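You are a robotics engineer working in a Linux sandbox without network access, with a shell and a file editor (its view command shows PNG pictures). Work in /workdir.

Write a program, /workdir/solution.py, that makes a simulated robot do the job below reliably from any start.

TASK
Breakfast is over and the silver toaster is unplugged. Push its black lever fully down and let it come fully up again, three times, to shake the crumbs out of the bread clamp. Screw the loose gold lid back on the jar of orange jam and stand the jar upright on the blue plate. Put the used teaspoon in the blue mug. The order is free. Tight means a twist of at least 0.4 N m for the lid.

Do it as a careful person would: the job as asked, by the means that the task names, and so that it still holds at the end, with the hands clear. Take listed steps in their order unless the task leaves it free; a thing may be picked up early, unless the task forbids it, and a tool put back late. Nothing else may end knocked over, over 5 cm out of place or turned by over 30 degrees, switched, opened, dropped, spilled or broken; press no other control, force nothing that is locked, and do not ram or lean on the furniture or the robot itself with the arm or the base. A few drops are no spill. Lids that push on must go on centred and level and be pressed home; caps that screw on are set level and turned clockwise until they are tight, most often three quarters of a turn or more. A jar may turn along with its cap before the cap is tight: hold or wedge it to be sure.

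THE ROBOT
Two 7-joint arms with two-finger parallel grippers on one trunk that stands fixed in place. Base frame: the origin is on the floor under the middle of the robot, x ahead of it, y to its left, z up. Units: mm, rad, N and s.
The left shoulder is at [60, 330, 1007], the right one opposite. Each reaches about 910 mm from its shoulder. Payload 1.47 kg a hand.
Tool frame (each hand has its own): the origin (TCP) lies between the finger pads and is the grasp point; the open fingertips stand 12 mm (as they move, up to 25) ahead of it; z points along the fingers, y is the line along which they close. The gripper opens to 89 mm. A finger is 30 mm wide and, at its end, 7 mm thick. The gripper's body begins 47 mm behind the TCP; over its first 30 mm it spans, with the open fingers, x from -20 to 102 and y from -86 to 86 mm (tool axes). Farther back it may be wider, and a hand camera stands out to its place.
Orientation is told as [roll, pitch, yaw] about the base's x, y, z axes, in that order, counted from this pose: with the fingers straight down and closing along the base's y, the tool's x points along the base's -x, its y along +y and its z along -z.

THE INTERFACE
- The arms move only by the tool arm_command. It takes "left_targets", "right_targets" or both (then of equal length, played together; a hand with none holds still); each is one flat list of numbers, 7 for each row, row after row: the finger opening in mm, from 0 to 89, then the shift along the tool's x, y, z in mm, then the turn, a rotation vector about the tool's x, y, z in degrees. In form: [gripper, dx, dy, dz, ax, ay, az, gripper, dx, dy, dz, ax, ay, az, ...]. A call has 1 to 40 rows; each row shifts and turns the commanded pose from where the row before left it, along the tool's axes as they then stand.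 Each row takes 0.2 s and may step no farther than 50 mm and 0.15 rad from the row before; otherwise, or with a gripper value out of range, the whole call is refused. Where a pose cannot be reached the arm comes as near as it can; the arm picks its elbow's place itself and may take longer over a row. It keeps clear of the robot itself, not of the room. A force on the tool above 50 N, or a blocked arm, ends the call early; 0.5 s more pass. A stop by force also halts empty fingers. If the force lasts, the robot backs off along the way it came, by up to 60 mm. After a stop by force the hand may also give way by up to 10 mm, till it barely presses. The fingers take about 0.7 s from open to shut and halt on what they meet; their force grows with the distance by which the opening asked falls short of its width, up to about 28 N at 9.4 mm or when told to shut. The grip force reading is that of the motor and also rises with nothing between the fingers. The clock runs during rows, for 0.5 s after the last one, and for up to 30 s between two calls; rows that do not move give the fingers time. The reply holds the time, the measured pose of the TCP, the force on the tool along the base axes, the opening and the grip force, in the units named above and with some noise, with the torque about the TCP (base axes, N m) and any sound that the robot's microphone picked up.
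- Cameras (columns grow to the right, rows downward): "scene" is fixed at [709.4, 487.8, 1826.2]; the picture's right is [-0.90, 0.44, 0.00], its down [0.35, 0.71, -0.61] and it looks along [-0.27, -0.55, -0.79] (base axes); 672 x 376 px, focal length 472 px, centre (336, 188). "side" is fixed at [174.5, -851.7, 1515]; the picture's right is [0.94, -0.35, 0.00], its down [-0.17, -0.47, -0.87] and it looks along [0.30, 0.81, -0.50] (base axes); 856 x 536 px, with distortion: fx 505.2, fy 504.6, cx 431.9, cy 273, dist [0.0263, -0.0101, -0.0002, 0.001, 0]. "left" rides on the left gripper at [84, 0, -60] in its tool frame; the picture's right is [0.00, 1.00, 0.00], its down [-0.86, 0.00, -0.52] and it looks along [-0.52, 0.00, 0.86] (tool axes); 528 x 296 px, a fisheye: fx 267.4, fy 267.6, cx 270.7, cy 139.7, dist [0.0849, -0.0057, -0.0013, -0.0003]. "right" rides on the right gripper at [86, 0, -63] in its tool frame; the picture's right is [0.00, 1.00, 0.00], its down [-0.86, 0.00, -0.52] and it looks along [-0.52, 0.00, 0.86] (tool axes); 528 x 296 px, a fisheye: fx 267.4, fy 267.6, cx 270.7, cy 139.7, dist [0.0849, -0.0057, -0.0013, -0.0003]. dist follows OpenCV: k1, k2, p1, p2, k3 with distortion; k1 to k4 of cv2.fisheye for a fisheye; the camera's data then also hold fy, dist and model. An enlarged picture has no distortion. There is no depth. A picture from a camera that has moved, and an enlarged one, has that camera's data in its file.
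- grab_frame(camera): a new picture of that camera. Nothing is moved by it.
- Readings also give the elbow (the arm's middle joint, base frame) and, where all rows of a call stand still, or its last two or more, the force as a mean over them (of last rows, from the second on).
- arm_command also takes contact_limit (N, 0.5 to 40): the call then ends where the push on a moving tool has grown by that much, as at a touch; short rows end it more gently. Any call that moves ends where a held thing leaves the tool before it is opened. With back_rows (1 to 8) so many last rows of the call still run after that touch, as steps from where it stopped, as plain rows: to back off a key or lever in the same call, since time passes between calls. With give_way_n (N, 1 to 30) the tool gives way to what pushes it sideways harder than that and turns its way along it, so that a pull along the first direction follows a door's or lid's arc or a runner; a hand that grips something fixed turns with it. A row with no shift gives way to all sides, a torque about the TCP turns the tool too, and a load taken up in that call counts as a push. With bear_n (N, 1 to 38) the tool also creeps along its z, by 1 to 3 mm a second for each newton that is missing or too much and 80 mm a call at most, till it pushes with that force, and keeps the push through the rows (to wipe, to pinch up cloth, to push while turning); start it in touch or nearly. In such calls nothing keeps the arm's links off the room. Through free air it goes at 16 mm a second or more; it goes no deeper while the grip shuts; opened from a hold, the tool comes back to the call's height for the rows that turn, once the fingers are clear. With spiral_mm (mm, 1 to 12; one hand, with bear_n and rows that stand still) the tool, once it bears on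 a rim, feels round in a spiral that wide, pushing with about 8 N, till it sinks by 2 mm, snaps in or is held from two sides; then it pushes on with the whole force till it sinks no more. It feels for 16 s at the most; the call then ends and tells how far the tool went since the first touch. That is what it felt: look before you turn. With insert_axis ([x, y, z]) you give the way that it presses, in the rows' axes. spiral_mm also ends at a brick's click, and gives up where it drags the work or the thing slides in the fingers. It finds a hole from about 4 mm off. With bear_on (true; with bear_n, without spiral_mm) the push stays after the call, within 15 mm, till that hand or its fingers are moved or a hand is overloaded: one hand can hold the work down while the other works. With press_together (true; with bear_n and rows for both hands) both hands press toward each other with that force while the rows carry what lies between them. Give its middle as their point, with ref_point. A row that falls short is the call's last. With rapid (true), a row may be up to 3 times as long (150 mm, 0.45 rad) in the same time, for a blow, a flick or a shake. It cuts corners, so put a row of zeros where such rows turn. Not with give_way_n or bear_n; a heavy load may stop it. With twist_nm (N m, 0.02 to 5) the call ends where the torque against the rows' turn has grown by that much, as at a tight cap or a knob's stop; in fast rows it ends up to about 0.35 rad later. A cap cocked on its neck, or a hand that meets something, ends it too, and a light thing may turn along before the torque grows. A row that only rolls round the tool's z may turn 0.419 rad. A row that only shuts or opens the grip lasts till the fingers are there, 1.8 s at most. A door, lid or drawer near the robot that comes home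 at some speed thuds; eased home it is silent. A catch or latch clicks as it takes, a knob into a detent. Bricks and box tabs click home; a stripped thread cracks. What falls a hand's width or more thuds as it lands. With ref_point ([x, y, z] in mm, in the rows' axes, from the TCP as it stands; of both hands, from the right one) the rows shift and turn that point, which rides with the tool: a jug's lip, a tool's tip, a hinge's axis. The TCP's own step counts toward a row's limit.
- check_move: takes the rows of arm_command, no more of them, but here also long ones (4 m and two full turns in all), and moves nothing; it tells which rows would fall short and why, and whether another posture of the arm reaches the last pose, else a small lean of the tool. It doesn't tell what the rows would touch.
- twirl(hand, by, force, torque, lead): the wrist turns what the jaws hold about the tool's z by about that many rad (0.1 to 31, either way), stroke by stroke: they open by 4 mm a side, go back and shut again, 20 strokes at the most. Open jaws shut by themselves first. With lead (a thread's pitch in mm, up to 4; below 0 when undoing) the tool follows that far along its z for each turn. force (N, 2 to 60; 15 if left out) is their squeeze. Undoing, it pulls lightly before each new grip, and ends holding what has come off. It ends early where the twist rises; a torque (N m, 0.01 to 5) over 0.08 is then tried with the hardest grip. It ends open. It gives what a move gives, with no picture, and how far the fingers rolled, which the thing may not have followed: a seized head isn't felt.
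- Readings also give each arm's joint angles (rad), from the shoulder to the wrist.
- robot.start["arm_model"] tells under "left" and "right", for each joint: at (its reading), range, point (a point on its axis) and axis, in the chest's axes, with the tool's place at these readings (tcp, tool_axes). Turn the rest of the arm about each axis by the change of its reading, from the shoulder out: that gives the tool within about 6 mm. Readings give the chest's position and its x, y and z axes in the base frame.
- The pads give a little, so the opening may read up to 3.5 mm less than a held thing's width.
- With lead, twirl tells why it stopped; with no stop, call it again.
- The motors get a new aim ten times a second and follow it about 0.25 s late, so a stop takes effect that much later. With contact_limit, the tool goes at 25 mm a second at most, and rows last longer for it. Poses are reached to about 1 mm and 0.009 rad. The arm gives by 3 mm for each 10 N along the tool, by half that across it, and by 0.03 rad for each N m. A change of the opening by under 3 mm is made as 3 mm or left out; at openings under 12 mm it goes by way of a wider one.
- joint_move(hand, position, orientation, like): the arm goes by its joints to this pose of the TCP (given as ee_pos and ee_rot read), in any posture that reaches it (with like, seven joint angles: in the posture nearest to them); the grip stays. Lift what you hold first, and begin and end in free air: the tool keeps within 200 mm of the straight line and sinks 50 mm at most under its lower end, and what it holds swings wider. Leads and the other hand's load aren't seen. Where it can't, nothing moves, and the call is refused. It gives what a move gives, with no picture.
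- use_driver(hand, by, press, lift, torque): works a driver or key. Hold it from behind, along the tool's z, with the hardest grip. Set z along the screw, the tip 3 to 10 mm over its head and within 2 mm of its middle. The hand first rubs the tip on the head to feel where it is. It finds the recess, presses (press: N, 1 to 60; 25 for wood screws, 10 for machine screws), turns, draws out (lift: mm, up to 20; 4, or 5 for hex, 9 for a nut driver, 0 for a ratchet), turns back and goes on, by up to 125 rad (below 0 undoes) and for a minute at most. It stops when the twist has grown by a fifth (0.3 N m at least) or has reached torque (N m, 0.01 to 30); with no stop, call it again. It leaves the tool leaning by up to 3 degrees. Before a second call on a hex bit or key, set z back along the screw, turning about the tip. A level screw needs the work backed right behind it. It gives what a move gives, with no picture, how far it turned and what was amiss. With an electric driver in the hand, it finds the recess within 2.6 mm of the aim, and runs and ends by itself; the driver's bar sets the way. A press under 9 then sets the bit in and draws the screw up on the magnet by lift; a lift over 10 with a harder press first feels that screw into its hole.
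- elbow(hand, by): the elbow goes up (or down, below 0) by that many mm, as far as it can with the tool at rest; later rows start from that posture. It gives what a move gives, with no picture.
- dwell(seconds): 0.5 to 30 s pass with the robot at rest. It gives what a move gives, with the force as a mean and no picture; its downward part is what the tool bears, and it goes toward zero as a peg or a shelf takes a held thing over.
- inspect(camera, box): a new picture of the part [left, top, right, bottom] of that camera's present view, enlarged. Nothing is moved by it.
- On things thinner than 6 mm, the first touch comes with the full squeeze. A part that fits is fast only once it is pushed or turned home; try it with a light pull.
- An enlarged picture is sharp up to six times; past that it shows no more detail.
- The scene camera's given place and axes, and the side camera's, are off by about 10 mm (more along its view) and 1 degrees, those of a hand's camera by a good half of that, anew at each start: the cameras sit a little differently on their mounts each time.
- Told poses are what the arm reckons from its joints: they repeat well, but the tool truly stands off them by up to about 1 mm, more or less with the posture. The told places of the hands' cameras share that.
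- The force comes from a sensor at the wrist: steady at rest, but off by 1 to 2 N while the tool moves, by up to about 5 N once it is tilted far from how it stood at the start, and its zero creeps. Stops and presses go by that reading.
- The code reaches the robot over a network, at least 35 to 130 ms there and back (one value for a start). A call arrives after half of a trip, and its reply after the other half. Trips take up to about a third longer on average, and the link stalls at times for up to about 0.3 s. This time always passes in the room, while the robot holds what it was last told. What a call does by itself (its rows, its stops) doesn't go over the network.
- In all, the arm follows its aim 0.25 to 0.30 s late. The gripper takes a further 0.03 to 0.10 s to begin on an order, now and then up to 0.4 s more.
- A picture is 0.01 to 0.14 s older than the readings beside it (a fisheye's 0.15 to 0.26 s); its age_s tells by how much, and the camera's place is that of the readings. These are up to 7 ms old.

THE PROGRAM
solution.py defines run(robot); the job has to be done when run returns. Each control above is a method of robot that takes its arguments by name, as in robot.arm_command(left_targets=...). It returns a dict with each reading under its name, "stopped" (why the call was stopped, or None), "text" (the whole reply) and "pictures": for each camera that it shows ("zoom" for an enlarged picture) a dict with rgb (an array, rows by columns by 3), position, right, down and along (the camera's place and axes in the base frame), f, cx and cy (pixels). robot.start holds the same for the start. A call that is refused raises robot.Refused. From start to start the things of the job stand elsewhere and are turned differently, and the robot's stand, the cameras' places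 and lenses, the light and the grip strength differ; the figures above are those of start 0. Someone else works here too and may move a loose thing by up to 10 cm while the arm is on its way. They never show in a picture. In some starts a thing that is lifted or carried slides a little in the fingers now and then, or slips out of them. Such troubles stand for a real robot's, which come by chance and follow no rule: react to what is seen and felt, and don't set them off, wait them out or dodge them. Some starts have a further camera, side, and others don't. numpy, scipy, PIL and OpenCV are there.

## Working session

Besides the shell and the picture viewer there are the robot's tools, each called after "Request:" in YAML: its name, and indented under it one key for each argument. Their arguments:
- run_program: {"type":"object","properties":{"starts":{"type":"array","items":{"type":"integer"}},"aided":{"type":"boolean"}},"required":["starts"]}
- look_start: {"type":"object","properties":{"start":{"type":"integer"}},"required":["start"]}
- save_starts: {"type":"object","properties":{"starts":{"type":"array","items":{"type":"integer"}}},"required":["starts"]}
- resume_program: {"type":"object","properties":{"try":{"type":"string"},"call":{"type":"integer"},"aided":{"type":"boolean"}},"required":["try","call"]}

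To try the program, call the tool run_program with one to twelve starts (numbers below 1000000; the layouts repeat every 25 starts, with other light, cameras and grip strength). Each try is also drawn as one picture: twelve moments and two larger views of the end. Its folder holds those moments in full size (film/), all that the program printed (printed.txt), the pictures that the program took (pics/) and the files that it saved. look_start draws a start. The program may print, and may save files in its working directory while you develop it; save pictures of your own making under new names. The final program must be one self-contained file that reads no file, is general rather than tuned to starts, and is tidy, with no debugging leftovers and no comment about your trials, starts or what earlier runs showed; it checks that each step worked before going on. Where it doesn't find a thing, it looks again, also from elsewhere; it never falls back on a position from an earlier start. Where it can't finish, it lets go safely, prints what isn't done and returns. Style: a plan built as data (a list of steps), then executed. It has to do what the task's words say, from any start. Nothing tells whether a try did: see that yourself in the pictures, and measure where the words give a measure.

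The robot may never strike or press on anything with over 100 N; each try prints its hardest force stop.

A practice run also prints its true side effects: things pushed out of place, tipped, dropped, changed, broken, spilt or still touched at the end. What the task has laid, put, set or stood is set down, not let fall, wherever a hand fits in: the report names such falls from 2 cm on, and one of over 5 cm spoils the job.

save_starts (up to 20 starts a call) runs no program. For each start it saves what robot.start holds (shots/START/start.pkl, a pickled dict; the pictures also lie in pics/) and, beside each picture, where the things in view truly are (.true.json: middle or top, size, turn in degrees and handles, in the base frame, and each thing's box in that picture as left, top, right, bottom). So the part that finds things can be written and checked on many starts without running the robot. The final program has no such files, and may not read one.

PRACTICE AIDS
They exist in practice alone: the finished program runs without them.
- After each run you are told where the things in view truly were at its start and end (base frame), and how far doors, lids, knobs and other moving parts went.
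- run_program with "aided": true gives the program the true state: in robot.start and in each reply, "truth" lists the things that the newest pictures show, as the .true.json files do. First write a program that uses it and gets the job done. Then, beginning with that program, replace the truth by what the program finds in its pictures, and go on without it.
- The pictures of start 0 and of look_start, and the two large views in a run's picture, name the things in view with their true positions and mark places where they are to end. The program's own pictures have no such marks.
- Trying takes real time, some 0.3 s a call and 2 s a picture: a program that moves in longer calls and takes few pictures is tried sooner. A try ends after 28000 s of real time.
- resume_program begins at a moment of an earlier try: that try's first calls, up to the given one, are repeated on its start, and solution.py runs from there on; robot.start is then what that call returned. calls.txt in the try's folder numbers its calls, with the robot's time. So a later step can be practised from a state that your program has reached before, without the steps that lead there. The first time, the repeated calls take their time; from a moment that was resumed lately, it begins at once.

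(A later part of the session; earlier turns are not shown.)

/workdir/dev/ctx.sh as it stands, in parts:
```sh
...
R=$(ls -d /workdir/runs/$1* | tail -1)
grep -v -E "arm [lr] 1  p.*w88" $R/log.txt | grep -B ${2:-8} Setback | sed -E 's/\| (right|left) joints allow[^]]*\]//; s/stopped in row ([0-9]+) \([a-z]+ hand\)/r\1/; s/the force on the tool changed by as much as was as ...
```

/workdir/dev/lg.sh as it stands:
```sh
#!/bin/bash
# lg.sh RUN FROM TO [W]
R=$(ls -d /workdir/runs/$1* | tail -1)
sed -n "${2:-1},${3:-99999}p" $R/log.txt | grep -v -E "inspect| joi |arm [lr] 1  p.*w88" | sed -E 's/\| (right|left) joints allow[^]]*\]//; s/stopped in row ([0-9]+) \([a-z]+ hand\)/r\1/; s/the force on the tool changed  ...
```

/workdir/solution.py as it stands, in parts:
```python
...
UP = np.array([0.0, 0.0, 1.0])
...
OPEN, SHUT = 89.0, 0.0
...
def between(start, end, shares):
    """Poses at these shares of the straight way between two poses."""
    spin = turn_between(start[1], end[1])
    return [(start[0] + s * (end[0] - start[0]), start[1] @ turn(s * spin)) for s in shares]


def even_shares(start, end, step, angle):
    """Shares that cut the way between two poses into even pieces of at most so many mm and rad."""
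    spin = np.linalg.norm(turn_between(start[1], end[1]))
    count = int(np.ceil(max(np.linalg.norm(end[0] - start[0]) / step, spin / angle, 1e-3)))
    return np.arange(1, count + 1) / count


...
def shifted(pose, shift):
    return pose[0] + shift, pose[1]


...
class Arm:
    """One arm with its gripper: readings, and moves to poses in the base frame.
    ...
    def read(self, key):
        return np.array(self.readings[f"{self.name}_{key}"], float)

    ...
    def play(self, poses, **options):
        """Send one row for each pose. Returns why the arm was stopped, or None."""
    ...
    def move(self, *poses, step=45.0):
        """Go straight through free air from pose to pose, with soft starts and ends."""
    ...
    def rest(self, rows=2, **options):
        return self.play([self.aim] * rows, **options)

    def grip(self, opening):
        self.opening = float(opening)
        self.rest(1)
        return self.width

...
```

Request:
run_program:
  starts: [68,77,67,72,74,63]
  aided: true

```text
start 68: the program ran to its end; ended at 834 s after 455 calls; force stops 0; side effects: none; picture: runs/022_start68/film.png
truly, at the start (base frame, mm): toaster lever middle [881.0, 120.0, 1041.0], slid to -0.0 (shut 0.0, open 76.0); apricot jam jar middle [802.0, -115.0, 966.0], turned -13.0 degrees; side plate top [516.0, 269.0, 921.0], turned -92.0 degrees; teaspoon middle [435.0, -170.0, 922.0], turned -172.0 degrees; mug blue top [711.0, 7.0, 922.0], turned 119.0 degrees; third tripod leg middle [405.0, 635.0, 958.0], turned to 2.7 degrees (shut 0.0, open 52.0); second tripod leg middle [408.0, 622.0, 928.0], turned to 2.2 degrees (shut 0.0, open 52.0); first tripod leg middle [404.0, 665.0, 930.0], turned to 7.7 degrees (shut 0.0,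 open 52.0); lid middle [500.0, 70.0, 922.0], turned -90.0 degrees
truly, at the end (base frame, mm): toaster lever middle [881.0, 120.0, 1041.0], slid to -0.0 (shut 0.0, open 76.0); apricot jam jar middle [519.0, 269.0, 973.0], turned 30.0 degrees; side plate top [516.0, 269.0, 921.0], turned -92.0 degrees; teaspoon middle [728.0, 2.0, 984.0], turned 161.0 degrees; mug blue top [711.0, 7.0, 922.0], turned 120.0 degrees; lid middle [519.0, 269.0, 1021.0], turned 39.0 degrees; third tripod leg middle [405.0, 635.0, 958.0], turned to 2.7 degrees (shut 0.0, open 52.0); second tripod leg middle [408.0, 622.0, 928.0], turned to 2.2 degrees (shut 0.0, open 52.0); first tripod leg middle [404.0, 665.0, 930.0], turned to 7.7 degrees (shut 0.0, open 52.0); side plate middle [516.0, 269.0, 925.0], turned -92.0 degrees
truly, parts that move: toaster lever slides from 0 (shut) to 76 (open) mm: -0 at the start, -0 to 76 on the way, -0 at the end; third tripod leg turns from 0 (shut) to 52 (open) degrees: 2.7 at the start, 2.7 to 2.7 on the way, 2.7 at the end; second tripod leg turns from 0 (shut) to 52 (open) degrees: 2.2 at the start, 2.2 to 2.2 on the way, 2.2 at the end; first tripod leg turns from 0 (shut) to 52 (open) degrees: 7.7 at the start, 7.7 to 7.7 on the way, 7.7 at the end; kettle switch turns from 0 (shut) to 14 (open) degrees: 0 at the start, 0 to 0 on the way, 0 at the end; kettle lid turns from 0 (shut) to 82 (open) degrees: -0 at the start, -0 to -0 on the way, -0 at the end; toaster browning dial turns from 0 (shut) to 250 (open) degrees: 100 at the start, 100 to 100 on the way, 100 at the end; toaster cancel button slides from 0 (shut) to 2 (open) mm: -0 at the start, -0 to -0 on the way, -0 at the end
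Setback: the spoon is not seen where it was
The job is done.

start 77: the program ran to its end; ended at 686 s after 394 calls; force stops 0; side effects: none; picture: runs/022_start77/film.png
truly, at the start (base frame, mm): toaster lever middle [831.0, 20.0, 1041.0], slid to -0.0 (shut 0.0, open 76.0); apricot jam jar middle [617.0, -96.0, 966.0], turned 20.0 degrees; side plate top [415.0, 163.0, 921.0], turned -13.0 degrees; teaspoon middle [462.0, -287.0, 922.0], turned 91.0 degrees; mug blue top [466.0, -477.0, 922.0], turned -139.0 degrees; side plate middle [415.0, 163.0, 925.0], turned -13.0 degrees; lid middle [450.0, -30.0, 922.0], turned -90.0 degrees; mug middle [452.0, -489.0, 962.0], turned -139.0 degrees; slice of bread middle [683.0, 214.0, 928.0]
truly, at the end (base frame, mm): toaster lever middle [831.0, 20.0, 1041.0], slid to -0.0 (shut 0.0, open 76.0); apricot jam jar middle [416.0, 163.0, 973.0], turned 51.0 degrees; side plate top [415.0, 163.0, 921.0], turned -13.0 degrees; teaspoon middle [473.0, -489.0, 982.0], turned 113.0 degrees; mug blue top [466.0, -477.0, 922.0], turned -139.0 degrees; third tripod leg middle [355.0, 535.0, 958.0], turned to 2.7 degrees (shut 0.0, open 52.0); mug middle [452.0, -489.0, 962.0], turned -139.0 degrees; second tripod leg middle [358.0, 522.0, 928.0], turned to 2.2 degrees (shut 0.0, open 52.0); first tripod leg middle [354.0, 565.0, 930.0], turned to 7.7 degrees (shut 0.0, open 52.0); lid middle [416.0, 163.0, 1021.0], turned 43.0 degrees; phone tripod middle [541.0, 560.0, 948.0], turned 97.0 degrees
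truly, parts that move: toaster lever slides from 0 (shut) to 76 (open) mm: -0 at the start, -0 to 76 on the way, -0 at the end; third tripod leg turns from 0 (shut) to 52 (open) degrees: 2.7 at the start, 2.7 to 2.7 on the way, 2.7 at the end; second tripod leg turns from 0 (shut) to 52 (open) degrees: 2.2 at the start, 2.2 to 2.2 on the way, 2.2 at the end; first tripod leg turns from 0 (shut) to 52 (open) degrees: 7.7 at the start, 7.7 to 7.7 on the way, 7.7 at the end; toaster browning dial turns from 0 (shut) to 250 (open) degrees: 100 at the start, 100 to 100 on the way, 100 at the end; kettle switch turns from 0 (shut) to 14 (open) degrees: 0 at the start, 0 to 0 on the way, 0 at the end; kettle lid turns from 0 (shut) to 82 (open) degrees: -0 at the start, -0 to -0 on the way, -0 at the end; toaster cancel button slides from 0 (shut) to 2 (open) mm: -0 at the start, -0 to -0 on the way, -0 at the end
Setback: the fingers missed the spoon
The job is done.

start 67: the program ran to its end; ended at 696 s after 393 calls; force stops 0; side effects: none; picture: runs/022_start67/film.png
truly, at the start (base frame, mm): toaster lever middle [881.0, 70.0, 1041.0], slid to -0.0 (shut 0.0, open 76.0); apricot jam jar middle [660.0, -30.0, 966.0], turned -123.0 degrees; side plate top [480.0, 222.0, 921.0], turned 28.0 degrees; teaspoon middle [512.0, -392.0, 922.0], turned -120.0 degrees; mug blue top [440.0, -239.0, 922.0], turned 26.0 degrees; mug middle [456.0, -231.0, 962.0], turned 26.0 degrees; lid middle [500.0, 20.0, 922.0], turned -90.0 degrees; side plate middle [480.0, 222.0, 925.0], turned 28.0 degrees
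truly, at the end (base frame, mm): toaster lever middle [881.0, 70.0, 1041.0], slid to -0.0 (shut 0.0, open 76.0); apricot jam jar middle [483.0, 223.0, 973.0], turned -107.0 degrees; side plate top [480.0, 222.0, 921.0], turned 28.0 degrees; teaspoon middle [443.0, -230.0, 980.0], turned -126.0 degrees; mug blue top [440.0, -239.0, 922.0], turned 26.0 degrees; third tripod leg middle [405.0, 585.0, 958.0], turned to 2.7 degrees (shut 0.0, open 52.0); lid middle [483.0, 223.0, 1021.0], turned -3.0 degrees; second tripod leg middle [408.0, 572.0, 928.0], turned to 2.2 degrees (shut 0.0, open 52.0); mug middle [456.0, -231.0, 962.0], turned 26.0 degrees; first tripod leg middle [404.0, 615.0, 930.0], turned to 7.7 degrees (shut 0.0, open 52.0)
truly, parts that move: toaster lever slides from 0 (shut) to 76 (open) mm: -0 at the start, -0 to 76 on the way, -0 at the end; third tripod leg turns from 0 (shut) to 52 (open) degrees: 2.7 at the start, 2.7 to 2.7 on the way, 2.7 at the end; second tripod leg turns from 0 (shut) to 52 (open) degrees: 2.2 at the start, 2.2 to 2.2 on the way, 2.2 at the end; first tripod leg turns from 0 (shut) to 52 (open) degrees: 7.7 at the start, 7.7 to 7.7 on the way, 7.7 at the end; kettle lid turns from 0 (shut) to 82 (open) degrees: -0 at the start, -0 to -0 on the way, -0 at the end; kettle switch turns from 0 (shut) to 14 (open) degrees: 0 at the start, 0 to 0 on the way, 0 at the end; toaster browning dial turns from 0 (shut) to 250 (open) degrees: 100 at the start, 100 to 100 on the way, 100 at the end; toaster cancel button slides from 0 (shut) to 2 (open) mm: -0 at the start, -0 to -0 on the way, -0 at the end
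The job is done.

start 72: the program ran to its end; ended at 696 s after 392 calls; force stops 0; side effects: none; picture: runs/022_start72/film.png
truly, at the start (base frame, mm): toaster lever middle [881.0, 70.0, 1041.0], slid to -0.0 (shut 0.0, open 76.0); apricot jam jar middle [694.0, 75.0, 966.0], turned -13.0 degrees; side plate top [483.0, 218.0, 921.0], turned 72.0 degrees; teaspoon middle [514.0, -154.0, 922.0], turned 85.0 degrees; mug blue top [765.0, -291.0, 922.0], turned -178.0 degrees; side plate middle [483.0, 218.0, 925.0], turned 72.0 degrees; lid middle [500.0, 20.0, 922.0], turned -90.0 degrees
truly, at the end (base frame, mm): toaster lever middle [881.0, 70.0, 1041.0], slid to -0.0 (shut 0.0, open 76.0); apricot jam jar middle [484.0, 215.0, 973.0], turned 4.0 degrees; side plate top [483.0, 218.0, 921.0], turned 72.0 degrees; teaspoon middle [778.0, -301.0, 983.0], turned 138.0 degrees; mug blue top [766.0, -292.0, 922.0], turned -176.0 degrees; third tripod leg middle [405.0, 585.0, 958.0], turned to 2.7 degrees (shut 0.0, open 52.0); lid middle [484.0, 215.0, 1021.0], turned 45.0 degrees; second tripod leg middle [408.0, 572.0, 928.0], turned to 2.2 degrees (shut 0.0, open 52.0); first tripod leg middle [404.0, 615.0, 930.0], turned to 7.7 degrees (shut 0.0, open 52.0)
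truly, parts that move: toaster lever slides from 0 (shut) to 76 (open) mm: -0 at the start, -0 to 76 on the way, -0 at the end; third tripod leg turns from 0 (shut) to 52 (open) degrees: 2.7 at the start, 2.7 to 2.7 on the way, 2.7 at the end; second tripod leg turns from 0 (shut) to 52 (open) degrees: 2.2 at the start, 2.2 to 2.2 on the way, 2.2 at the end; first tripod leg turns from 0 (shut) to 52 (open) degrees: 7.7 at the start, 7.7 to 7.7 on the way, 7.7 at the end; kettle lid turns from 0 (shut) to 82 (open) degrees: -0 at the start, -0 to -0 on the way, -0 at the end; kettle switch turns from 0 (shut) to 14 (open) degrees: 0 at the start, 0 to 0 on the way, 0 at the end; toaster browning dial turns from 0 (shut) to 250 (open) degrees: 100 at the start, 100 to 100 on the way, 100 at the end; toaster cancel button slides from 0 (shut) to 2 (open) mm: -0 at the start, -0 to -0 on the way, -0 at the end
The job is done.

start 74: the program ran to its end; ended at 714 s after 394 calls; force stops 0; side effects: none; picture: runs/022_start74/film.png
truly, at the start (base frame, mm): toaster lever middle [831.0, 70.0, 1041.0], slid to -0.0 (shut 0.0, open 76.0); apricot jam jar middle [654.0, 35.0, 966.0], turned -106.0 degrees; side plate top [459.0, 240.0, 921.0], turned 95.0 degrees; teaspoon middle [418.0, -139.0, 922.0], turned -49.0 degrees; mug blue top [498.0, -331.0, 922.0], turned 174.0 degrees; side plate middle [459.0, 240.0, 925.0], turned 95.0 degrees; lid middle [450.0, 20.0, 922.0], turned -90.0 degrees; mug middle [480.0, -329.0, 962.0], turned 174.0 degrees
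truly, at the end (base frame, mm): toaster lever middle [831.0, 70.0, 1041.0], slid to -0.0 (shut 0.0, open 76.0); apricot jam jar middle [461.0, 240.0, 973.0], turned -93.0 degrees; side plate top [459.0, 240.0, 921.0], turned 95.0 degrees; teaspoon middle [510.0, -320.0, 983.0], turned -136.0 degrees; mug blue top [498.0, -331.0, 922.0], turned 174.0 degrees; lid middle [461.0, 240.0, 1021.0], turned -45.0 degrees; third tripod leg middle [355.0, 585.0, 958.0], turned to 2.7 degrees (shut 0.0, open 52.0); second tripod leg middle [358.0, 572.0, 928.0], turned to 2.2 degrees (shut 0.0, open 52.0); mug middle [480.0, -329.0, 962.0], turned 174.0 degrees; first tripod leg middle [354.0, 615.0, 930.0], turned to 7.7 degrees (shut 0.0, open 52.0); side plate middle [459.0, 240.0, 925.0], turned 95.0 degrees; phone tripod middle [541.0, 610.0, 948.0], turned 97.0 degrees
truly, parts that move: toaster lever slides from 0 (shut) to 76 (open) mm: -0 at the start, -0 to 76 on the way, -0 at the end; third tripod leg turns from 0 (shut) to 52 (open) degrees: 2.7 at the start, 2.7 to 2.7 on the way, 2.7 at the end; second tripod leg turns from 0 (shut) to 52 (open) degrees: 2.2 at the start, 2.2 to 2.2 on the way, 2.2 at the end; first tripod leg turns from 0 (shut) to 52 (open) degrees: 7.7 at the start, 7.7 to 7.7 on the way, 7.7 at the end; kettle switch turns from 0 (shut) to 14 (open) degrees: 0 at the start, 0 to 0 on the way, 0 at the end; toaster browning dial turns from 0 (shut) to 250 (open) degrees: 100 at the start, 100 to 100 on the way, 100 at the end; kettle lid turns from 0 (shut) to 82 (open) degrees: -0 at the start, -0 to -0 on the way, -0 at the end; toaster cancel button slides from 0 (shut) to 2 (open) mm: -0 at the start, -0 to -0 on the way, -0 at the end
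The job is done.

start 63: the program ran to its end; ended at 721 s after 428 calls; force stops 0; side effects: jam jar tipped; apricot jam jar was let fall 4 cm into its place; picture: runs/022_start63/film.png
truly, at the start (base frame, mm): toaster lever middle [881.0, 70.0, 1041.0], slid to -0.0 (shut 0.0, open 76.0); apricot jam jar middle [723.0, -160.0, 966.0], turned -8.0 degrees; side plate top [486.0, 401.0, 921.0], turned -96.0 degrees; teaspoon middle [563.0, -323.0, 922.0], turned 89.0 degrees; mug blue top [473.0, -173.0, 922.0], turned 87.0 degrees; mug middle [474.0, -155.0, 962.0], turned 87.0 degrees; lid middle [500.0, 20.0, 922.0], turned -90.0 degrees; side plate middle [486.0, 401.0, 925.0], turned -96.0 degrees
truly, at the end (base frame, mm): toaster lever middle [881.0, 70.0, 1041.0], slid to -0.0 (shut 0.0, open 76.0); apricot jam jar middle [735.0, -51.0, 951.0], turned -37.0 degrees; side plate top [486.0, 401.0, 921.0], turned -96.0 degrees; teaspoon middle [493.0, -183.0, 986.0], turned 158.0 degrees; mug blue top [473.0, -173.0, 922.0], turned 87.0 degrees; third tripod leg middle [405.0, 585.0, 958.0], turned to 2.7 degrees (shut 0.0, open 52.0); second tripod leg middle [408.0, 572.0, 928.0], turned to 2.2 degrees (shut 0.0, open 52.0); side plate middle [486.0, 401.0, 925.0], turned -96.0 degrees; first tripod leg middle [404.0, 615.0, 930.0], turned to 7.7 degrees (shut 0.0, open 52.0)
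truly, parts that move: toaster lever slides from 0 (shut) to 76 (open) mm: -0 at the start, -0 to 76 on the way, -0 at the end; third tripod leg turns from 0 (shut) to 52 (open) degrees: 2.7 at the start, 2.7 to 2.7 on the way, 2.7 at the end; second tripod leg turns from 0 (shut) to 52 (open) degrees: 2.2 at the start, 2.2 to 2.2 on the way, 2.2 at the end; first tripod leg turns from 0 (shut) to 52 (open) degrees: 7.7 at the start, 7.7 to 7.7 on the way, 7.7 at the end; kettle lid turns from 0 (shut) to 82 (open) degrees: -0 at the start, -0 to -0 on the way, -0 at the end; kettle switch turns from 0 (shut) to 14 (open) degrees: 0 at the start, 0 to 0 on the way, 0 at the end; toaster browning dial turns from 0 (shut) to 250 (open) degrees: 100 at the start, 100 to 100 on the way, 100 at the end; toaster cancel button slides from 0 (shut) to 2 (open) mm: -0 at the start, -0 to -0 on the way, -0 at the end
Setback: the right arm was stopped: stopped in row 1 (right hand): the held thing left the tool; the commanded pose is now the measured one
Setback: the right arm was stopped: stopped in row 8 (right hand): the held thing left the tool; the commanded pose is now the measured one
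Setback: the fingers missed the jar
Setback: the fingers missed the jar
Setback: the spoon is not seen where it was
Not done: stand the jar where both hands reach it; screw the lid on the jar; stand the jar on the blue plate
```

```bash
cd /workdir; dev/lg.sh 022_start63 1 190 200
```

```text
== SURVEY level 915.1 bowl 89 handle 90
==     plate [486.3,401.6,915.1] err [0.3,0.6]
==     mug [471.5,-171.9,915.1] err [-1.5,1.1]
==     lever [762.4,69.0,1077.1] err [0.4,-1.0]
==     spoon [561.1,-321.3,915.1] err [-1.9,1.7]
==     jar [720.4,-159.9,915.1] err [-2.6,0.1]
==     lid [499.8,20.6,915.1] err [-0.2,0.6]
#34 61s arm l 1  p[300.0,429.9,1280.0] F[-0.2,0.1,0.4] T[-0.02,-0.02,0.0] w0.0  
#36 66s arm l 9  p[559.5,-40.2,968.8] F[-0.3,0.1,0.5] T[-0.01,-0.03,0.01] w0.0  
#37 70s arm l 20 {'contact_limit': 3} p[559.6,-39.9,939.5] F[-0.1,0.0,0.9] T[0.03,0.02,0.01] w0.0 STOP r18: touch
#38 71s arm l 2  p[560.1,-40.3,969.8] F[-0.5,-0.1,-0.1] T[0.0,-0.06,0.01] w0.0  
#39 73s arm l 9  p[464.1,32.3,1190.0] F[-0.4,0.1,0.0] T[-0.02,-0.06,0.0] w0.0  
== SURVEY level 914.7 bowl 89 handle 90
==     plate [486.3,401.8,914.7] err [0.3,0.8]
==     mug [471.4,-171.9,914.7] err [-1.6,1.1]
==     lever [762.6,69.0,1076.7] err [0.6,-1.0]
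==     spoon [561.0,-321.4,914.7] err [-2.0,1.6]
==     jar [720.3,-159.9,914.7] err [-2.7,0.1]
==     lid [499.9,21.2,914.7] err [-0.1,1.2]
== STEP stand the jar where both hands reach it
#45 92s arm r 4  p[684.1,-169.0,1098.2] F[0.7,0.1,0.3] T[-0.02,0.11,0.01] w88.7  
== near jar [719.6,-160.6,914.7] err [-3.4,-0.6]
#48 96s arm r 14 {'contact_limit': 4} p[700.4,-165.1,1045.6] F[0.7,0.3,0.3] T[-0.05,0.12,0.0] w88.7  
== near jar [718.9,-160.3,914.7] err [-4.1,-0.3]
#51 101s arm r 14 {'contact_limit': 4} p[718.7,-160.4,995.4] F[0.8,0.3,0.3] T[-0.04,0.12,0.01] w88.7  
== inplace jar 0.6
#54 103s arm r 1  p[718.5,-161.0,994.9] F[0.7,0.2,0.5] T[-0.06,0.13,0.0] w71.3  
#55 104s arm r 3  p[718.8,-159.8,1039.8] F[-2.0,2.1,5.3] T[0.23,0.27,0.07] w71.3  
#56 105s arm r 1  p[718.5,-158.7,1031.4] F[0.2,1.1,0.5] T[-0.07,0.12,0.02] w10.7 STOP r1: the held thing left the tool
Setback: the right arm was stopped: r1: the held thing left the tool
#59 108s arm r 2  p[699.8,-163.5,1083.0] F[1.0,0.4,0.3] T[-0.06,0.15,0.0] w88.7  
#60 110s arm r 5  p[651.2,-175.6,1190.0] F[0.8,0.5,0.4] T[-0.07,0.12,-0.01] w88.7  
== SURVEY level 914.7 bowl 89 handle 84
==     plate [486.3,401.6,914.7] err [0.3,0.6]
==     mug [471.2,-171.9,914.7] err [-1.8,1.1]
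==     lever [762.6,70.0,1076.7] err [0.6,0.0]
==     spoon [561.3,-322.5,914.7] err [-1.7,0.5]
==     jar [714.2,-138.5,914.7] err [-0.8,-0.5]
==     lid [500.0,20.2,914.7] err [-0.0,0.2]
== STEP stand the jar where both hands reach it
#97 175s arm r 4  p[678.3,-149.6,1098.3] F[0.8,0.0,0.3] T[-0.02,0.13,0.03] w88.7  
== near jar [712.4,-138.5,914.7] err [-2.6,-0.5]
#100 179s arm r 14 {'contact_limit': 4} p[695.1,-144.6,1045.7] F[0.7,0.3,0.3] T[-0.05,0.12,0.01] w88.7  
== near jar [711.3,-137.8,914.7] err [-3.7,0.2]
#103 184s arm r 14 {'contact_limit': 4} p[711.0,-137.7,994.3] F[0.6,0.1,0.3] T[-0.01,0.09,0.02] w88.7  
== inplace jar 0.6
#106 186s arm r 1  p[710.9,-138.3,994.7] F[0.7,-0.1,0.3] T[-0.02,0.1,0.03] w71.6  
#107 187s arm r 3  p[711.0,-138.1,1034.4] F[0.9,0.4,-4.5] T[-0.06,0.13,0.01] w71.6  
#108 190s arm r 25  p[649.1,-84.2,1033.9] F[0.8,0.2,-0.1] T[-0.02,0.11,0.02] w0.0 STOP r8: the held thing left the tool
Setback: the right arm was stopped: r8: the held thing left the tool
#111 193s arm r 2  p[631.0,-91.6,1085.6] F[1.0,-0.3,-0.3] T[0.04,0.13,0.04] w88.7  
#112 194s arm r 4  p[622.3,-95.3,1189.7] F[0.9,0.1,0.2] T[-0.03,0.13,0.02] w88.7  
== SURVEY level 914.7 bowl 89 handle 90
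==     plate [486.0,401.3,914.7] err [-0.0,0.3]
==     mug [471.5,-172.1,914.7] err [-1.5,0.9]
==     lever [760.6,69.4,1076.7] err [-1.4,-0.6]
==     spoon [562.1,-323.3,914.7] err [-0.9,-0.3]
==     jar [724.7,-46.9,914.7] err [-11.3,-16.9]
==     lid [499.6,21.0,914.7] err [-0.4,1.0]
== STEP stand the jar where both hands reach it
#149 261s arm r 5  p[673.8,-114.1,1065.2] F[2.0,-0.5,-0.3] T[0.07,0.18,0.22] w88.7  
```

View /workdir/runs/022_start63/film.png

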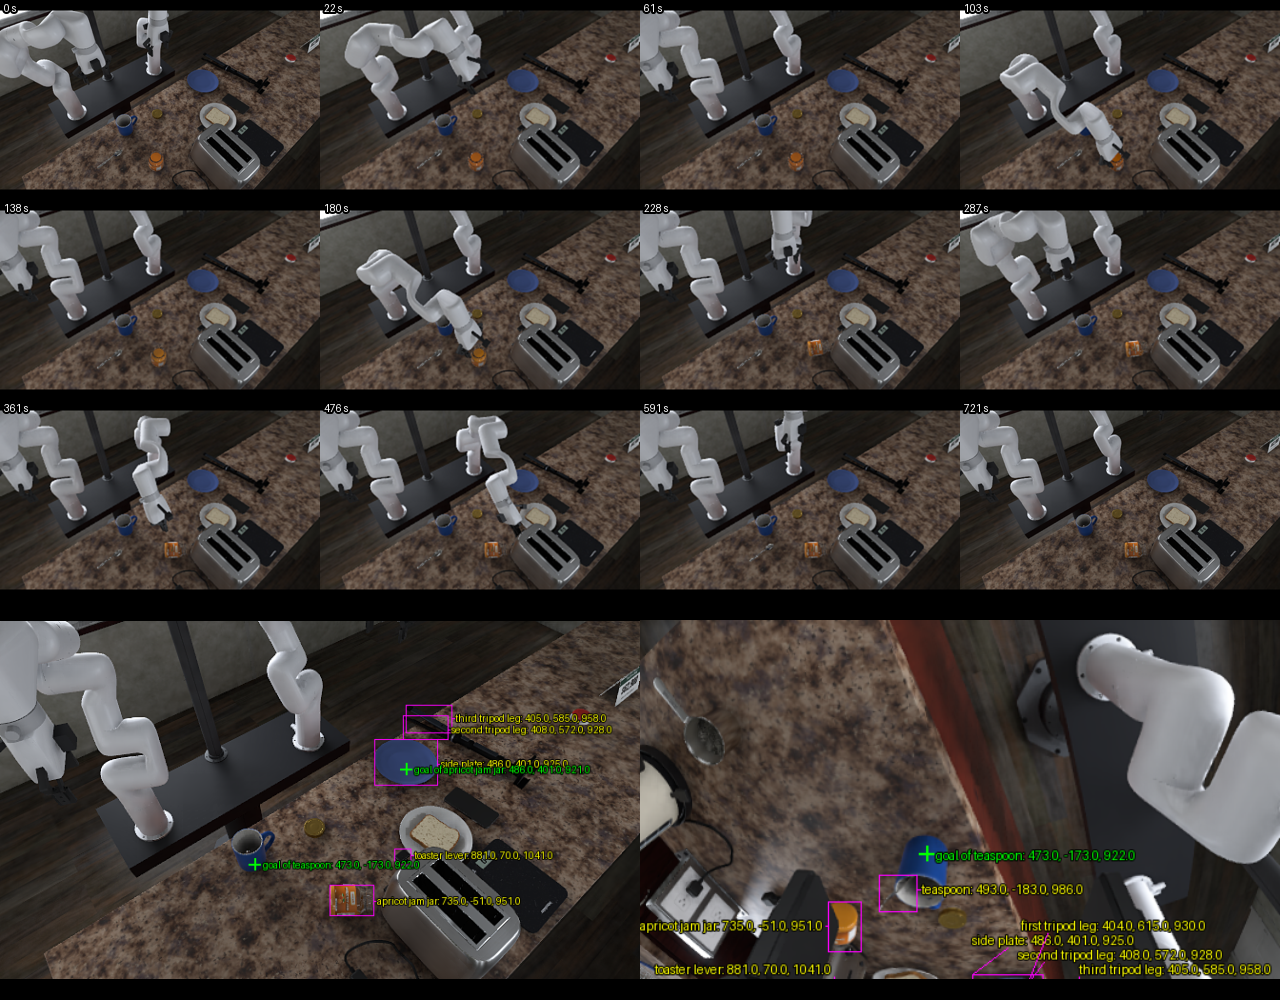

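```bash
cd /workdir/runs; grep -l "held thing left" */log.txt */printed.txt 2>/dev/null; for f in $(grep -l "held thing left" */log.txt); do echo "== $f"; grep -B3 "STOP.*held thing left" $f | sed -E 's/\| (right|left) joints allow[^]]*\]//; s/stopped in row ([0-9]+) \([a-z]+ hand\)/r\1/; s/; the commanded pose.*//; s/, /,/g' | cut -c1-220; done; ls 022_start63 022_start63/film; sed -n 52,58p 022_start63/calls.txt | cut -c1-600
```

```text
007_start0/log.txt
008_start0/log.txt
014_start2/log.txt
014_start3/log.txt
016_start11/log.txt
017_start23/log.txt
022_start63/log.txt
014_start2/printed.txt
014_start3/printed.txt
016_start11/printed.txt
017_start23/printed.txt
022_start63/printed.txt
== 007_start0/log.txt
right t 37.9 [422.0,-364.0,945.1] [  0.1 -15.  -80. ] F [-0.2,-0.1,0.0] T [0.02,-0.02,0.01] w 34.9 0.0 q [0.436,-0.387,-0.36,2.48,-0.459,1.051,-1.408]  
right t 39.1 [422.1,-364.0,945.4] [  0.1 -15.  -80. ] F [-0.1,0.1,0.9] T [0.03,-0.01,0.01] w 0.0 21.9 q [0.436,-0.387,-0.36,2.48,-0.459,1.052,-1.408]  
   TRUTH {'spoon': ([430.0,-412.0,922.0],None,-81.0,2,[914.0,930.0])}
right t 40.2 [421.4,-364.7,975.1] [  0.2 -15.  -80. ] F [-0.1,-0.2,-0.3] T [0.04,-0.02,0.01] w 0.0 23.1 q [0.438,-0.424,-0.342,2.423,-0.443,1.143,-1.431] STOP r1: the held thing left the tool
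== 008_start0/log.txt
right t 39.2 [396.0,-280.0,943.4] [ -0.3 -14.9 -58.7] F [0.2,-0.2,0.2] T [0.0,0.0,0.0] w 22.1 0.1 q [0.616,-0.492,-0.295,2.576,-0.461,1.04,-1.529] STOP r7: the force on the tool changed by as much as was asked
right t 40.0 [396.0,-280.0,944.4] [  0.  -15.4 -58.8] F [-0.2,0.0,0.1] T [0.0,-0.03,0.01] w 22.1 0.1 q [0.613,-0.497,-0.29,2.58,-0.468,1.038,-1.522]  
right t 41.3 [395.8,-279.8,945.1] [  0.5 -15.  -58.9] F [-0.1,0.0,2.3] T [0.07,-0.01,0.01] w 0.0 21.2 q [0.613,-0.504,-0.293,2.583,-0.466,1.033,-1.524]  
right t 42.6 [395.3,-280.0,956.1] [  0.1 -15.3 -59.3] F [-0.1,0.0,0.0] T [0.01,-0.02,0.01] w 0.0 22.6 q [0.614,-0.511,-0.281,2.557,-0.457,1.077,-1.524] STOP r3: the held thing left the tool
--
right t 74.5 [386.0,-291.5,944.5] [  0.  -25.  -51.9] F [-0.4,-0.1,0.6] T [0.01,-0.03,0.02] w 22.1 0.1 q [0.559,-0.593,-0.185,2.695,-0.632,1.007,-1.497] STOP r6: the force on the tool changed by as much as was asked
right t 75.3 [386.0,-291.9,945.1] [  0.  -25.  -51.9] F [0.1,-0.3,0.2] T [0.06,0.01,0.02] w 22.1 0.0 q [0.56,-0.593,-0.185,2.691,-0.63,1.011,-1.499]  
right t 76.5 [385.7,-291.5,946.2] [  0.  -25.  -51.9] F [-0.4,0.4,2.3] T [0.03,-0.05,0.03] w 0.0 22.6 q [0.56,-0.595,-0.185,2.691,-0.63,1.012,-1.499]  
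right t 77.5 [385.4,-291.6,957.4] [  0.1 -25.  -51.9] F [-0.5,-0.4,0.1] T [0.05,-0.06,0.04] w 0.0 21.3 q [0.564,-0.613,-0.18,2.67,-0.616,1.047,-1.518] STOP r3: the held thing left the tool
== 014_start2/log.txt
#155 inspect right
== inplace lid 0.81
#156 277s arm r 1  p[616.5,-97.9,995.3] F[-0.2,0.0,-0.5] T[0.04,-0.03,0.03] w71.6  
#157 278s arm r 3  p[616.7,-98.4,1036.6] F[0.1,0.5,1.2] T[0.05,-0.13,0.02] w61.2 STOP r3: the held thing left the tool
== 014_start3/log.txt
#362 677s arm r 7 {'contact_limit': 3} p[675.6,-126.4,943.3] F[0.5,0.3,0.7] T[-0.06,0.1,0.04] w22.0 STOP r6: the force on the tool changed by as much as was asked
#363 678s arm r 1  p[675.4,-126.2,944.1] F[0.4,0.2,0.0] T[-0.02,0.06,0.04] w22.0  
#364 679s arm r 1  p[675.5,-126.1,944.3] F[0.5,0.5,0.6] T[-0.07,0.06,0.03] w8.0  
#365 680s arm r 2  p[675.2,-126.0,964.9] F[0.6,0.4,-0.1] T[-0.04,0.08,0.04] w0.0 STOP r2: the held thing left the tool
== 016_start11/log.txt
#283 517s arm r 1  p[602.4,-135.6,944.3] F[0.2,0.3,-0.2] T[-0.05,0.02,0.0] w21.6  
#284 518s arm r 1  p[602.4,-135.6,944.4] F[0.4,0.3,0.7] T[0.0,0.03,-0.01] w7.9  
#285 519s arm r 2  p[601.9,-136.0,963.7] F[-0.1,0.2,-0.1] T[-0.04,-0.03,0.0] w3.1  
#286 519s arm r 7  p[601.9,-136.0,964.4] F[-0.2,0.2,0.0] T[-0.04,-0.04,0.01] w0.0 STOP r1: the held thing left the tool
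== 017_start23/log.txt
#213 inspect left
== inplace lid 0.63
#214 393s arm l 1  p[436.3,-102.2,996.4] F[1.8,1.6,2.1] T[0.11,0.03,-0.01] w70.4  
#215 394s arm l 3  p[435.4,-103.0,1036.6] F[-1.0,-1.2,1.4] T[0.06,0.11,0.01] w60.7 STOP r3: the held thing left the tool
== 022_start63/log.txt
== inplace jar 0.6
#54 103s arm r 1  p[718.5,-161.0,994.9] F[0.7,0.2,0.5] T[-0.06,0.13,0.0] w71.3  
#55 104s arm r 3  p[718.8,-159.8,1039.8] F[-2.0,2.1,5.3] T[0.23,0.27,0.07] w71.3  
#56 105s arm r 1  p[718.5,-158.7,1031.4] F[0.2,1.1,0.5] T[-0.07,0.12,0.02] w10.7 STOP r1: the held thing left the tool
--
== inplace jar 0.6
#106 186s arm r 1  p[710.9,-138.3,994.7] F[0.7,-0.1,0.3] T[-0.02,0.1,0.03] w71.6  
#107 187s arm r 3  p[711.0,-138.1,1034.4] F[0.9,0.4,-4.5] T[-0.06,0.13,0.01] w71.6  
#108 190s arm r 25  p[649.1,-84.2,1033.9] F[0.8,0.2,-0.1] T[-0.02,0.11,0.02] w0.0 STOP r8: the held thing left the tool
--
#158 272s arm r 1  p[735.8,-50.2,1013.2] F[1.4,-2.6,16.0] T[0.15,0.12,0.25] w0.0  
Setback: the fingers missed the jar
#159 272s arm l 1  p[299.6,430.0,1280.4] F[-0.3,0.0,0.0] T[-0.01,-0.04,0.0] w88.7  
#160 274s arm r 2  p[706.4,-79.9,1030.2] F[2.2,-0.3,-0.4] T[0.08,0.18,0.24] w0.0 STOP r2: the held thing left the tool
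--
#206 356s arm l 1  p[728.3,-62.3,996.1] F[-1.5,1.0,2.6] T[0.15,0.02,0.07] w88.7  
#207 inspect left
== inplace jar 0.41
#208 358s arm l 1  p[729.7,-64.6,1015.2] F[-0.1,0.1,1.0] T[0.0,-0.03,0.02] w0.0 STOP r1: the held thing left the tool
022_start63:
calls.txt
film
film.png
log.txt
pics
printed.txt
shots.pkl
solution.py

022_start63/film:
00_0s.png
01_22s.png
02_61s.png
03_103s.png
04_138s.png
05_180s.png
06_228s.png
07_287s.png
08_361s.png
09_476s.png
10_591s.png
11_721s.png
52 101.5 s arm_command
53 101.5 s inspect
54 103.2 s arm_command
55 104.4 s arm_command
56 105.0 s arm_command
57 105.8 s arm_command
58 107.2 s arm_command
```

```bash
cd /workdir; sed -n 1,12p runs/022_start63/printed.txt | cut -c1-300; sed -n 104,110p runs/022_start63/calls.txt; cat > dev/exp63.py <<'EOF'

def run(robot):
    readings = dict(robot.start)
    arm = Arm(robot, readings, "right")
    arm.opening = 0.0
    def show(tag):
        t = {x['name']: x for x in readings.get('truth', [])}
        j = t.get('apricot jam jar')
        print(tag, round(readings['t'], 1), arm.pos, arm.read('force'), arm.read('ft_torque'), arm.width, arm.read('grasp_force'), j and j['centre'], j and j.get('turn'))
    show('start')
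    start = arm.aim
    print(readings['text'][:900])
    target = (start[0] + np.array([-150., 130, 0]), start[1])
    shares = even_shares(start, target, 25 / 1.6, 0.09)
    s = arm.play(between(start, target, (1 - np.cos(np.pi * shares)) / 2))
    print(s); show('moved')
    for i in range(3):
        readings.update(robot.grab_frame(camera='scene'))
        show('pic')
EOF
cat src/*.py dev/exp63.py > solution.py
```

```text
Setback: the right arm was stopped: stopped in row 1 (right hand): the held thing left the tool; the commanded pose is now the measured one
Setback: the right arm was stopped: stopped in row 8 (right hand): the held thing left the tool; the commanded pose is now the measured one
Setback: the fingers missed the jar
Setback: the fingers missed the jar
Setback: the spoon is not seen where it was
Not done: stand the jar where both hands reach it; screw the lid on the jar; stand the jar on the blue plate
104 184.4 s arm_command
105 184.4 s inspect
106 185.9 s arm_command
107 187.1 s arm_command
108 189.5 s arm_command
109 190.3 s arm_command
110 191.6 s arm_command
```

Request:
resume_program:
  try: "022_start63"
  call: 107
  aided: true

```text
start 63: the program ran to its end; ended at 190 s after 4 calls; force stops 0; side effects: none; picture: runs/023_start63/film.png
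truly, at the start (base frame, mm): toaster lever middle [881.0, 70.0, 1041.0], slid to -0.0 (shut 0.0, open 76.0); apricot jam jar middle [723.0, -160.0, 966.0], turned -8.0 degrees; side plate top [486.0, 401.0, 921.0], turned -96.0 degrees; teaspoon middle [563.0, -323.0, 922.0], turned 89.0 degrees; mug blue top [473.0, -173.0, 922.0], turned 87.0 degrees; mug middle [474.0, -155.0, 962.0], turned 87.0 degrees; lid middle [500.0, 20.0, 922.0], turned -90.0 degrees; side plate middle [486.0, 401.0, 925.0], turned -96.0 degrees
truly, at the end (base frame, mm): toaster lever middle [881.0, 70.0, 1041.0], slid to -0.0 (shut 0.0, open 76.0); apricot jam jar middle [705.0, -124.0, 971.0], turned -22.0 degrees; side plate top [486.0, 401.0, 921.0], turned -96.0 degrees; teaspoon middle [563.0, -323.0, 922.0], turned 89.0 degrees; mug blue top [473.0, -173.0, 922.0], turned 87.0 degrees; lid middle [500.0, 20.0, 922.0], turned -90.0 degrees; toaster browning dial middle [772.0, 40.0, 953.0], turned to 100.0 degrees (shut 0.0, open 250.0); mug middle [474.0, -155.0, 962.0], turned 87.0 degrees; toaster cancel button middle [775.0, 100.0, 953.0], slid to -0.0 (shut 0.0, open 2.0); toaster cord middle [898.0, -76.0, 949.0]; toaster plug middle [880.0, -151.0, 927.0], turned -90.0 degrees; toaster middle [912.0, 70.0, 1010.0], turned -90.0 degrees; slice of bread middle [733.0, 264.0, 928.0]; side plate middle [734.0, 265.0, 925.0], turned -90.0 degrees; third tripod leg middle [405.0, 585.0, 958.0], turned to 2.7 degrees (shut 0.0, open 52.0); second tripod leg middle [408.0, 572.0, 928.0], turned to 2.2 degrees (shut 0.0, open 52.0)
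truly, parts that move: toaster lever slides from 0 (shut) to 76 (open) mm: -0 at the start, -0 to -0 on the way, -0 at the end; third tripod leg turns from 0 (shut) to 52 (open) degrees: 2.7 at the start, 2.7 to 2.7 on the way, 2.7 at the end; second tripod leg turns from 0 (shut) to 52 (open) degrees: 2.2 at the start, 2.2 to 2.2 on the way, 2.2 at the end; first tripod leg turns from 0 (shut) to 52 (open) degrees: 7.7 at the start, 7.7 to 7.7 on the way, 7.7 at the end; kettle lid turns from 0 (shut) to 82 (open) degrees: -0 at the start, -0 to -0 on the way, -0 at the end; kettle switch turns from 0 (shut) to 14 (open) degrees: 0 at the start, 0 to 0 on the way, 0 at the end; toaster browning dial turns from 0 (shut) to 250 (open) degrees: 100 at the start, 100 to 100 on the way, 100 at the end; toaster cancel button slides from 0 (shut) to 2 (open) mm: -0 at the start, -0 to -0 on the way, -0 at the end
start 187.1 [ 710.7 -138.3 1034.3] [ 0.9  0.4 -4.5] [-0.06  0.13  0.01] 71.6 27.9 [715.0, -137.0, 1006.0] None
t: 187.1
left_ee_pos: [300.0, 429.8, 1280.4]
left_ee_rot: [0.0, 0.0, -1.223]
left_force: [-0.5, 0.0, 0.3]
left_ft_torque: [-0.01, -0.06, 0.0]
left_width: 88.7
left_grasp_force: 0.0
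left_joint angles: [-0.464, -0.447, 0.038, 1.515, 0.019, 2.073, 1.497]
left_elbow: [-10.0, 292.9, 1294.0]
right_ee_pos: [710.7, -138.3, 1034.3]
right_ee_rot: [-0.002, 0.349, -2.859]
right_force: [0.9, 0.4, -4.5]
right_ft_torque: [-0.06, 0.13, 0.01]
right_width: 71.6
right_grasp_force: 27.9
right_joint angles: [0.283, 0.438, 0.005, 1.384, -0.003, 0.97, 0.005]
right_elbow: [224.8, -282.1, 1250.0]
right joints allow a turn about the tool's z of: [3.316, -3.316]
chest position: [0.2, 0.1, 1007.0]
chest axes: [[1.0, 0.0, -0.0001], [0.0, 1.0, 0.0], [0.0001, 0.0, 1.0]]
stopped in row 7 (right hand): the held thing left the tool; the commanded pose is now the measured one
moved 189.8 [ 630.6  -66.8 1039.3] [0.8 0.2 0.2] [-0.02  0.12  0.01] 0.0 20.4 [676.0, -97.0, 974.0] None
pic 189.8 [ 630.6  -66.8 1039.3] [0.8 0.2 0.2] [-0.02  0.12  0.01] 0.0 20.4 [682.0, -107.0, 972.0] None
pic 189.8 [ 630.6  -66.8 1039.3] [0.8 0.2 0.2] [-0.02  0.12  0.01] 0.0 20.4 [693.0, -121.0, 970.0] None
pic 189.8 [ 630.6  -66.8 1039.3] [0.8 0.2 0.2] [-0.02  0.12  0.01] 0.0 20.4 [703.0, -123.0, 972.0] None
```

```bash
cd /workdir; cat > dev/exp63.py <<'EOF'

def run(robot):
    readings = dict(robot.start)
    arm = Arm(robot, readings, "right")
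    arm.opening = 0.0
    def show(tag):
        t = {x['name']: x for x in readings.get('truth', [])}
        j = t.get('apricot jam jar')
        print(tag, round(readings['t'], 1), arm.pos, arm.read('force'), arm.read('ft_torque'), arm.width, arm.read('grasp_force'), j and j['centre'], j and j.get('size'))
    show('start')
    for i in range(5):
        s = arm.rest(1); readings.update(robot.grab_frame(camera='scene')); show('rest ' + str(s))
    for i in range(10):
        s = arm.play([shifted(arm.aim, np.array([-6., 5, 0]))]); readings.update(robot.grab_frame(camera='scene')); show('step ' + str(s)[:40])
EOF
cat src/*.py dev/exp63.py > solution.py
```

```text
(no output)
```

Request:
resume_program:
  try: "022_start63"
  call: 107
  aided: true

```text
start 63: the program ran to its end; ended at 200 s after 30 calls; force stops 0; side effects: jam jar is still touched; picture: runs/024_start63/film.png
truly, at the start (base frame, mm): toaster lever middle [881.0, 70.0, 1041.0], slid to -0.0 (shut 0.0, open 76.0); apricot jam jar middle [723.0, -160.0, 966.0], turned -8.0 degrees; side plate top [486.0, 401.0, 921.0], turned -96.0 degrees; teaspoon middle [563.0, -323.0, 922.0], turned 89.0 degrees; mug blue top [473.0, -173.0, 922.0], turned 87.0 degrees; mug middle [474.0, -155.0, 962.0], turned 87.0 degrees; lid middle [500.0, 20.0, 922.0], turned -90.0 degrees; side plate middle [486.0, 401.0, 925.0], turned -96.0 degrees
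truly, at the end (base frame, mm): toaster lever middle [881.0, 70.0, 1041.0], slid to -0.0 (shut 0.0, open 76.0); apricot jam jar middle [650.0, -66.0, 967.0], turned -13.0 degrees; side plate top [486.0, 401.0, 921.0], turned -96.0 degrees; teaspoon middle [563.0, -323.0, 922.0], turned 89.0 degrees; mug blue top [473.0, -173.0, 922.0], turned 87.0 degrees; toaster browning dial middle [772.0, 40.0, 953.0], turned to 100.0 degrees (shut 0.0, open 250.0); mug middle [474.0, -155.0, 962.0], turned 87.0 degrees; lid middle [500.0, 20.0, 922.0], turned -90.0 degrees; toaster cancel button middle [775.0, 100.0, 953.0], slid to -0.0 (shut 0.0, open 2.0); toaster plug middle [880.0, -151.0, 927.0], turned -90.0 degrees; toaster cord middle [898.0, -76.0, 949.0]; toaster middle [912.0, 70.0, 1010.0], turned -90.0 degrees; kettle cord middle [921.0, -310.0, 921.0]; third tripod leg middle [405.0, 585.0, 958.0], turned to 2.7 degrees (shut 0.0, open 52.0); slice of bread middle [733.0, 264.0, 928.0]; side plate middle [734.0, 265.0, 925.0], turned -90.0 degrees
truly, parts that move: toaster lever slides from 0 (shut) to 76 (open) mm: -0 at the start, -0 to -0 on the way, -0 at the end; toaster browning dial turns from 0 (shut) to 250 (open) degrees: 100 at the start, 100 to 100 on the way, 100 at the end; toaster cancel button slides from 0 (shut) to 2 (open) mm: -0 at the start, -0 to -0 on the way, -0 at the end; kettle switch turns from 0 (shut) to 14 (open) degrees: 0 at the start, 0 to 0 on the way, 0 at the end; third tripod leg turns from 0 (shut) to 52 (open) degrees: 2.7 at the start, 2.7 to 2.7 on the way, 2.7 at the end
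start 187.1 [ 710.7 -138.3 1034.3] [ 0.9  0.4 -4.5] [-0.06  0.13  0.01] 71.6 27.9 [715.0, -137.0, 1006.0] [72.0, 72.0, 103.0]
rest None 187.8 [ 710.7 -138.2 1033.9] [ 0.7  0.2 -4.5] [-0.03  0.11  0.01] 71.6 27.8 [715.0, -137.0, 1006.0] [72.0, 72.0, 103.0]
rest None 188.6 [ 710.7 -138.2 1034. ] [ 0.6  0.2 -4.6] [-0.03  0.1   0.  ] 71.6 28.2 [715.0, -137.0, 1006.0] [72.0, 72.0, 103.0]
rest None 189.5 [ 710.7 -138.2 1034. ] [ 0.8  0.2 -4.5] [-0.03  0.14  0.01] 71.6 28.2 [715.0, -137.0, 1006.0] [72.0, 72.0, 103.0]
rest None 190.3 [ 710.7 -138.2 1034. ] [ 0.8  0.2 -4.5] [-0.04  0.13  0.01] 71.6 27.9 [715.0, -137.0, 1006.0] [72.0, 72.0, 103.0]
rest None 191.1 [ 710.7 -138.2 1034. ] [ 0.7  0.4 -4.5] [-0.06  0.12  0.  ] 71.6 27.4 [715.0, -137.0, 1006.0] [72.0, 72.0, 103.0]
step None 191.9 [ 704.9 -133.6 1034.1] [ 0.7  0.  -4.7] [-0.03  0.12  0.01] 71.6 28.0 [709.0, -132.0, 1006.0] [72.0, 72.0, 103.0]
step None 192.9 [ 698.8 -128.6 1034.3] [ 0.8 -0.1 -4.3] [0.   0.13 0.02] 71.6 28.1 [703.0, -128.0, 1006.0] [72.0, 72.0, 103.0]
step stopped in row 1 (right hand): the held  194.5 [ 693.3 -124.8 1035.8] [ 0.  -1.7  1.5] [-0.14  0.11 -0.01] 9.9 27.6 [692.0, -103.0, 967.0] [72.0, 72.0, 103.0]
step None 195.3 [ 687.3 -119.8 1035.3] [ 1.8 -0.4 -0.7] [ 0.   -0.02 -0.02] 9.6 27.6 [687.0, -97.0, 967.0] [72.0, 72.0, 103.0]
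step None 196.2 [ 681.2 -114.6 1035.2] [ 1.   0.4 -1.8] [-0.02  0.1   0.  ] 9.6 27.6 [680.0, -92.0, 967.0] [72.0, 72.0, 103.0]
step None 197.0 [ 675.1 -109.9 1035.3] [ 1.9  0.  -2.1] [ 0.    0.   -0.02] 9.6 28.0 [674.0, -87.0, 967.0] [72.0, 72.0, 103.0]
step None 197.8 [ 669.3 -104.  1035.1] [ 0.7  0.3 -2.9] [-0.01  0.15  0.04] 9.6 28.1 [668.0, -81.0, 967.0] [72.0, 72.0, 103.0]
step None 198.6 [ 663.4  -99.7 1035.2] [ 1.   0.2 -2.3] [-0.1   0.09 -0.01] 9.6 28.0 [662.0, -77.0, 967.0] [72.0, 72.0, 103.0]
step None 199.4 [ 657.7  -94.7 1035.1] [ 1.2 -0.1 -2.8] [-0.12  0.11  0.01] 9.6 27.8 [657.0, -72.0, 967.0] [72.0, 72.0, 103.0]
step None 200.2 [ 651.   -88.8 1035.1] [ 1.1  0.9 -2.6] [0.   0.1  0.02] 9.6 28.1 [650.0, -66.0, 967.0] [72.0, 72.0, 103.0]
```

```bash
cd /workdir; cat > dev/exp63.py <<'EOF'
LIFT, STEP, LIMIT = 27, 12, True
def run(robot):
    readings = dict(robot.start)
    arm = Arm(robot, readings, "right")
    arm.opening = 0.0
    def show(tag):
        readings.update(robot.grab_frame(camera='scene'))
        t = {x['name']: x for x in readings.get('truth', [])}
        j = t.get('apricot jam jar')
        print(tag, round(readings['t'], 1), arm.pos, arm.read('force'), arm.read('ft_torque'), arm.width, arm.read('grasp_force'), j and j['centre'])
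    show('start')
    if LIMIT:
        arm.grip(arm.width - 10); show('grip')
    try:
        arm.move(shifted(arm.aim, LIFT * UP), step=STEP); show('up')
        arm.move(shifted(arm.aim, np.array([-150., 130, 0])), step=STEP); show('across')
    except Failed as e:
        print(e); show('failed')
    for i in range(2):
        arm.rest(2); show('rest')
    arm.grip(OPEN); show('open')
    arm.rest(8); show('open')
EOF
cat src/*.py dev/exp63.py > solution.py
```

```text
(no output)
```

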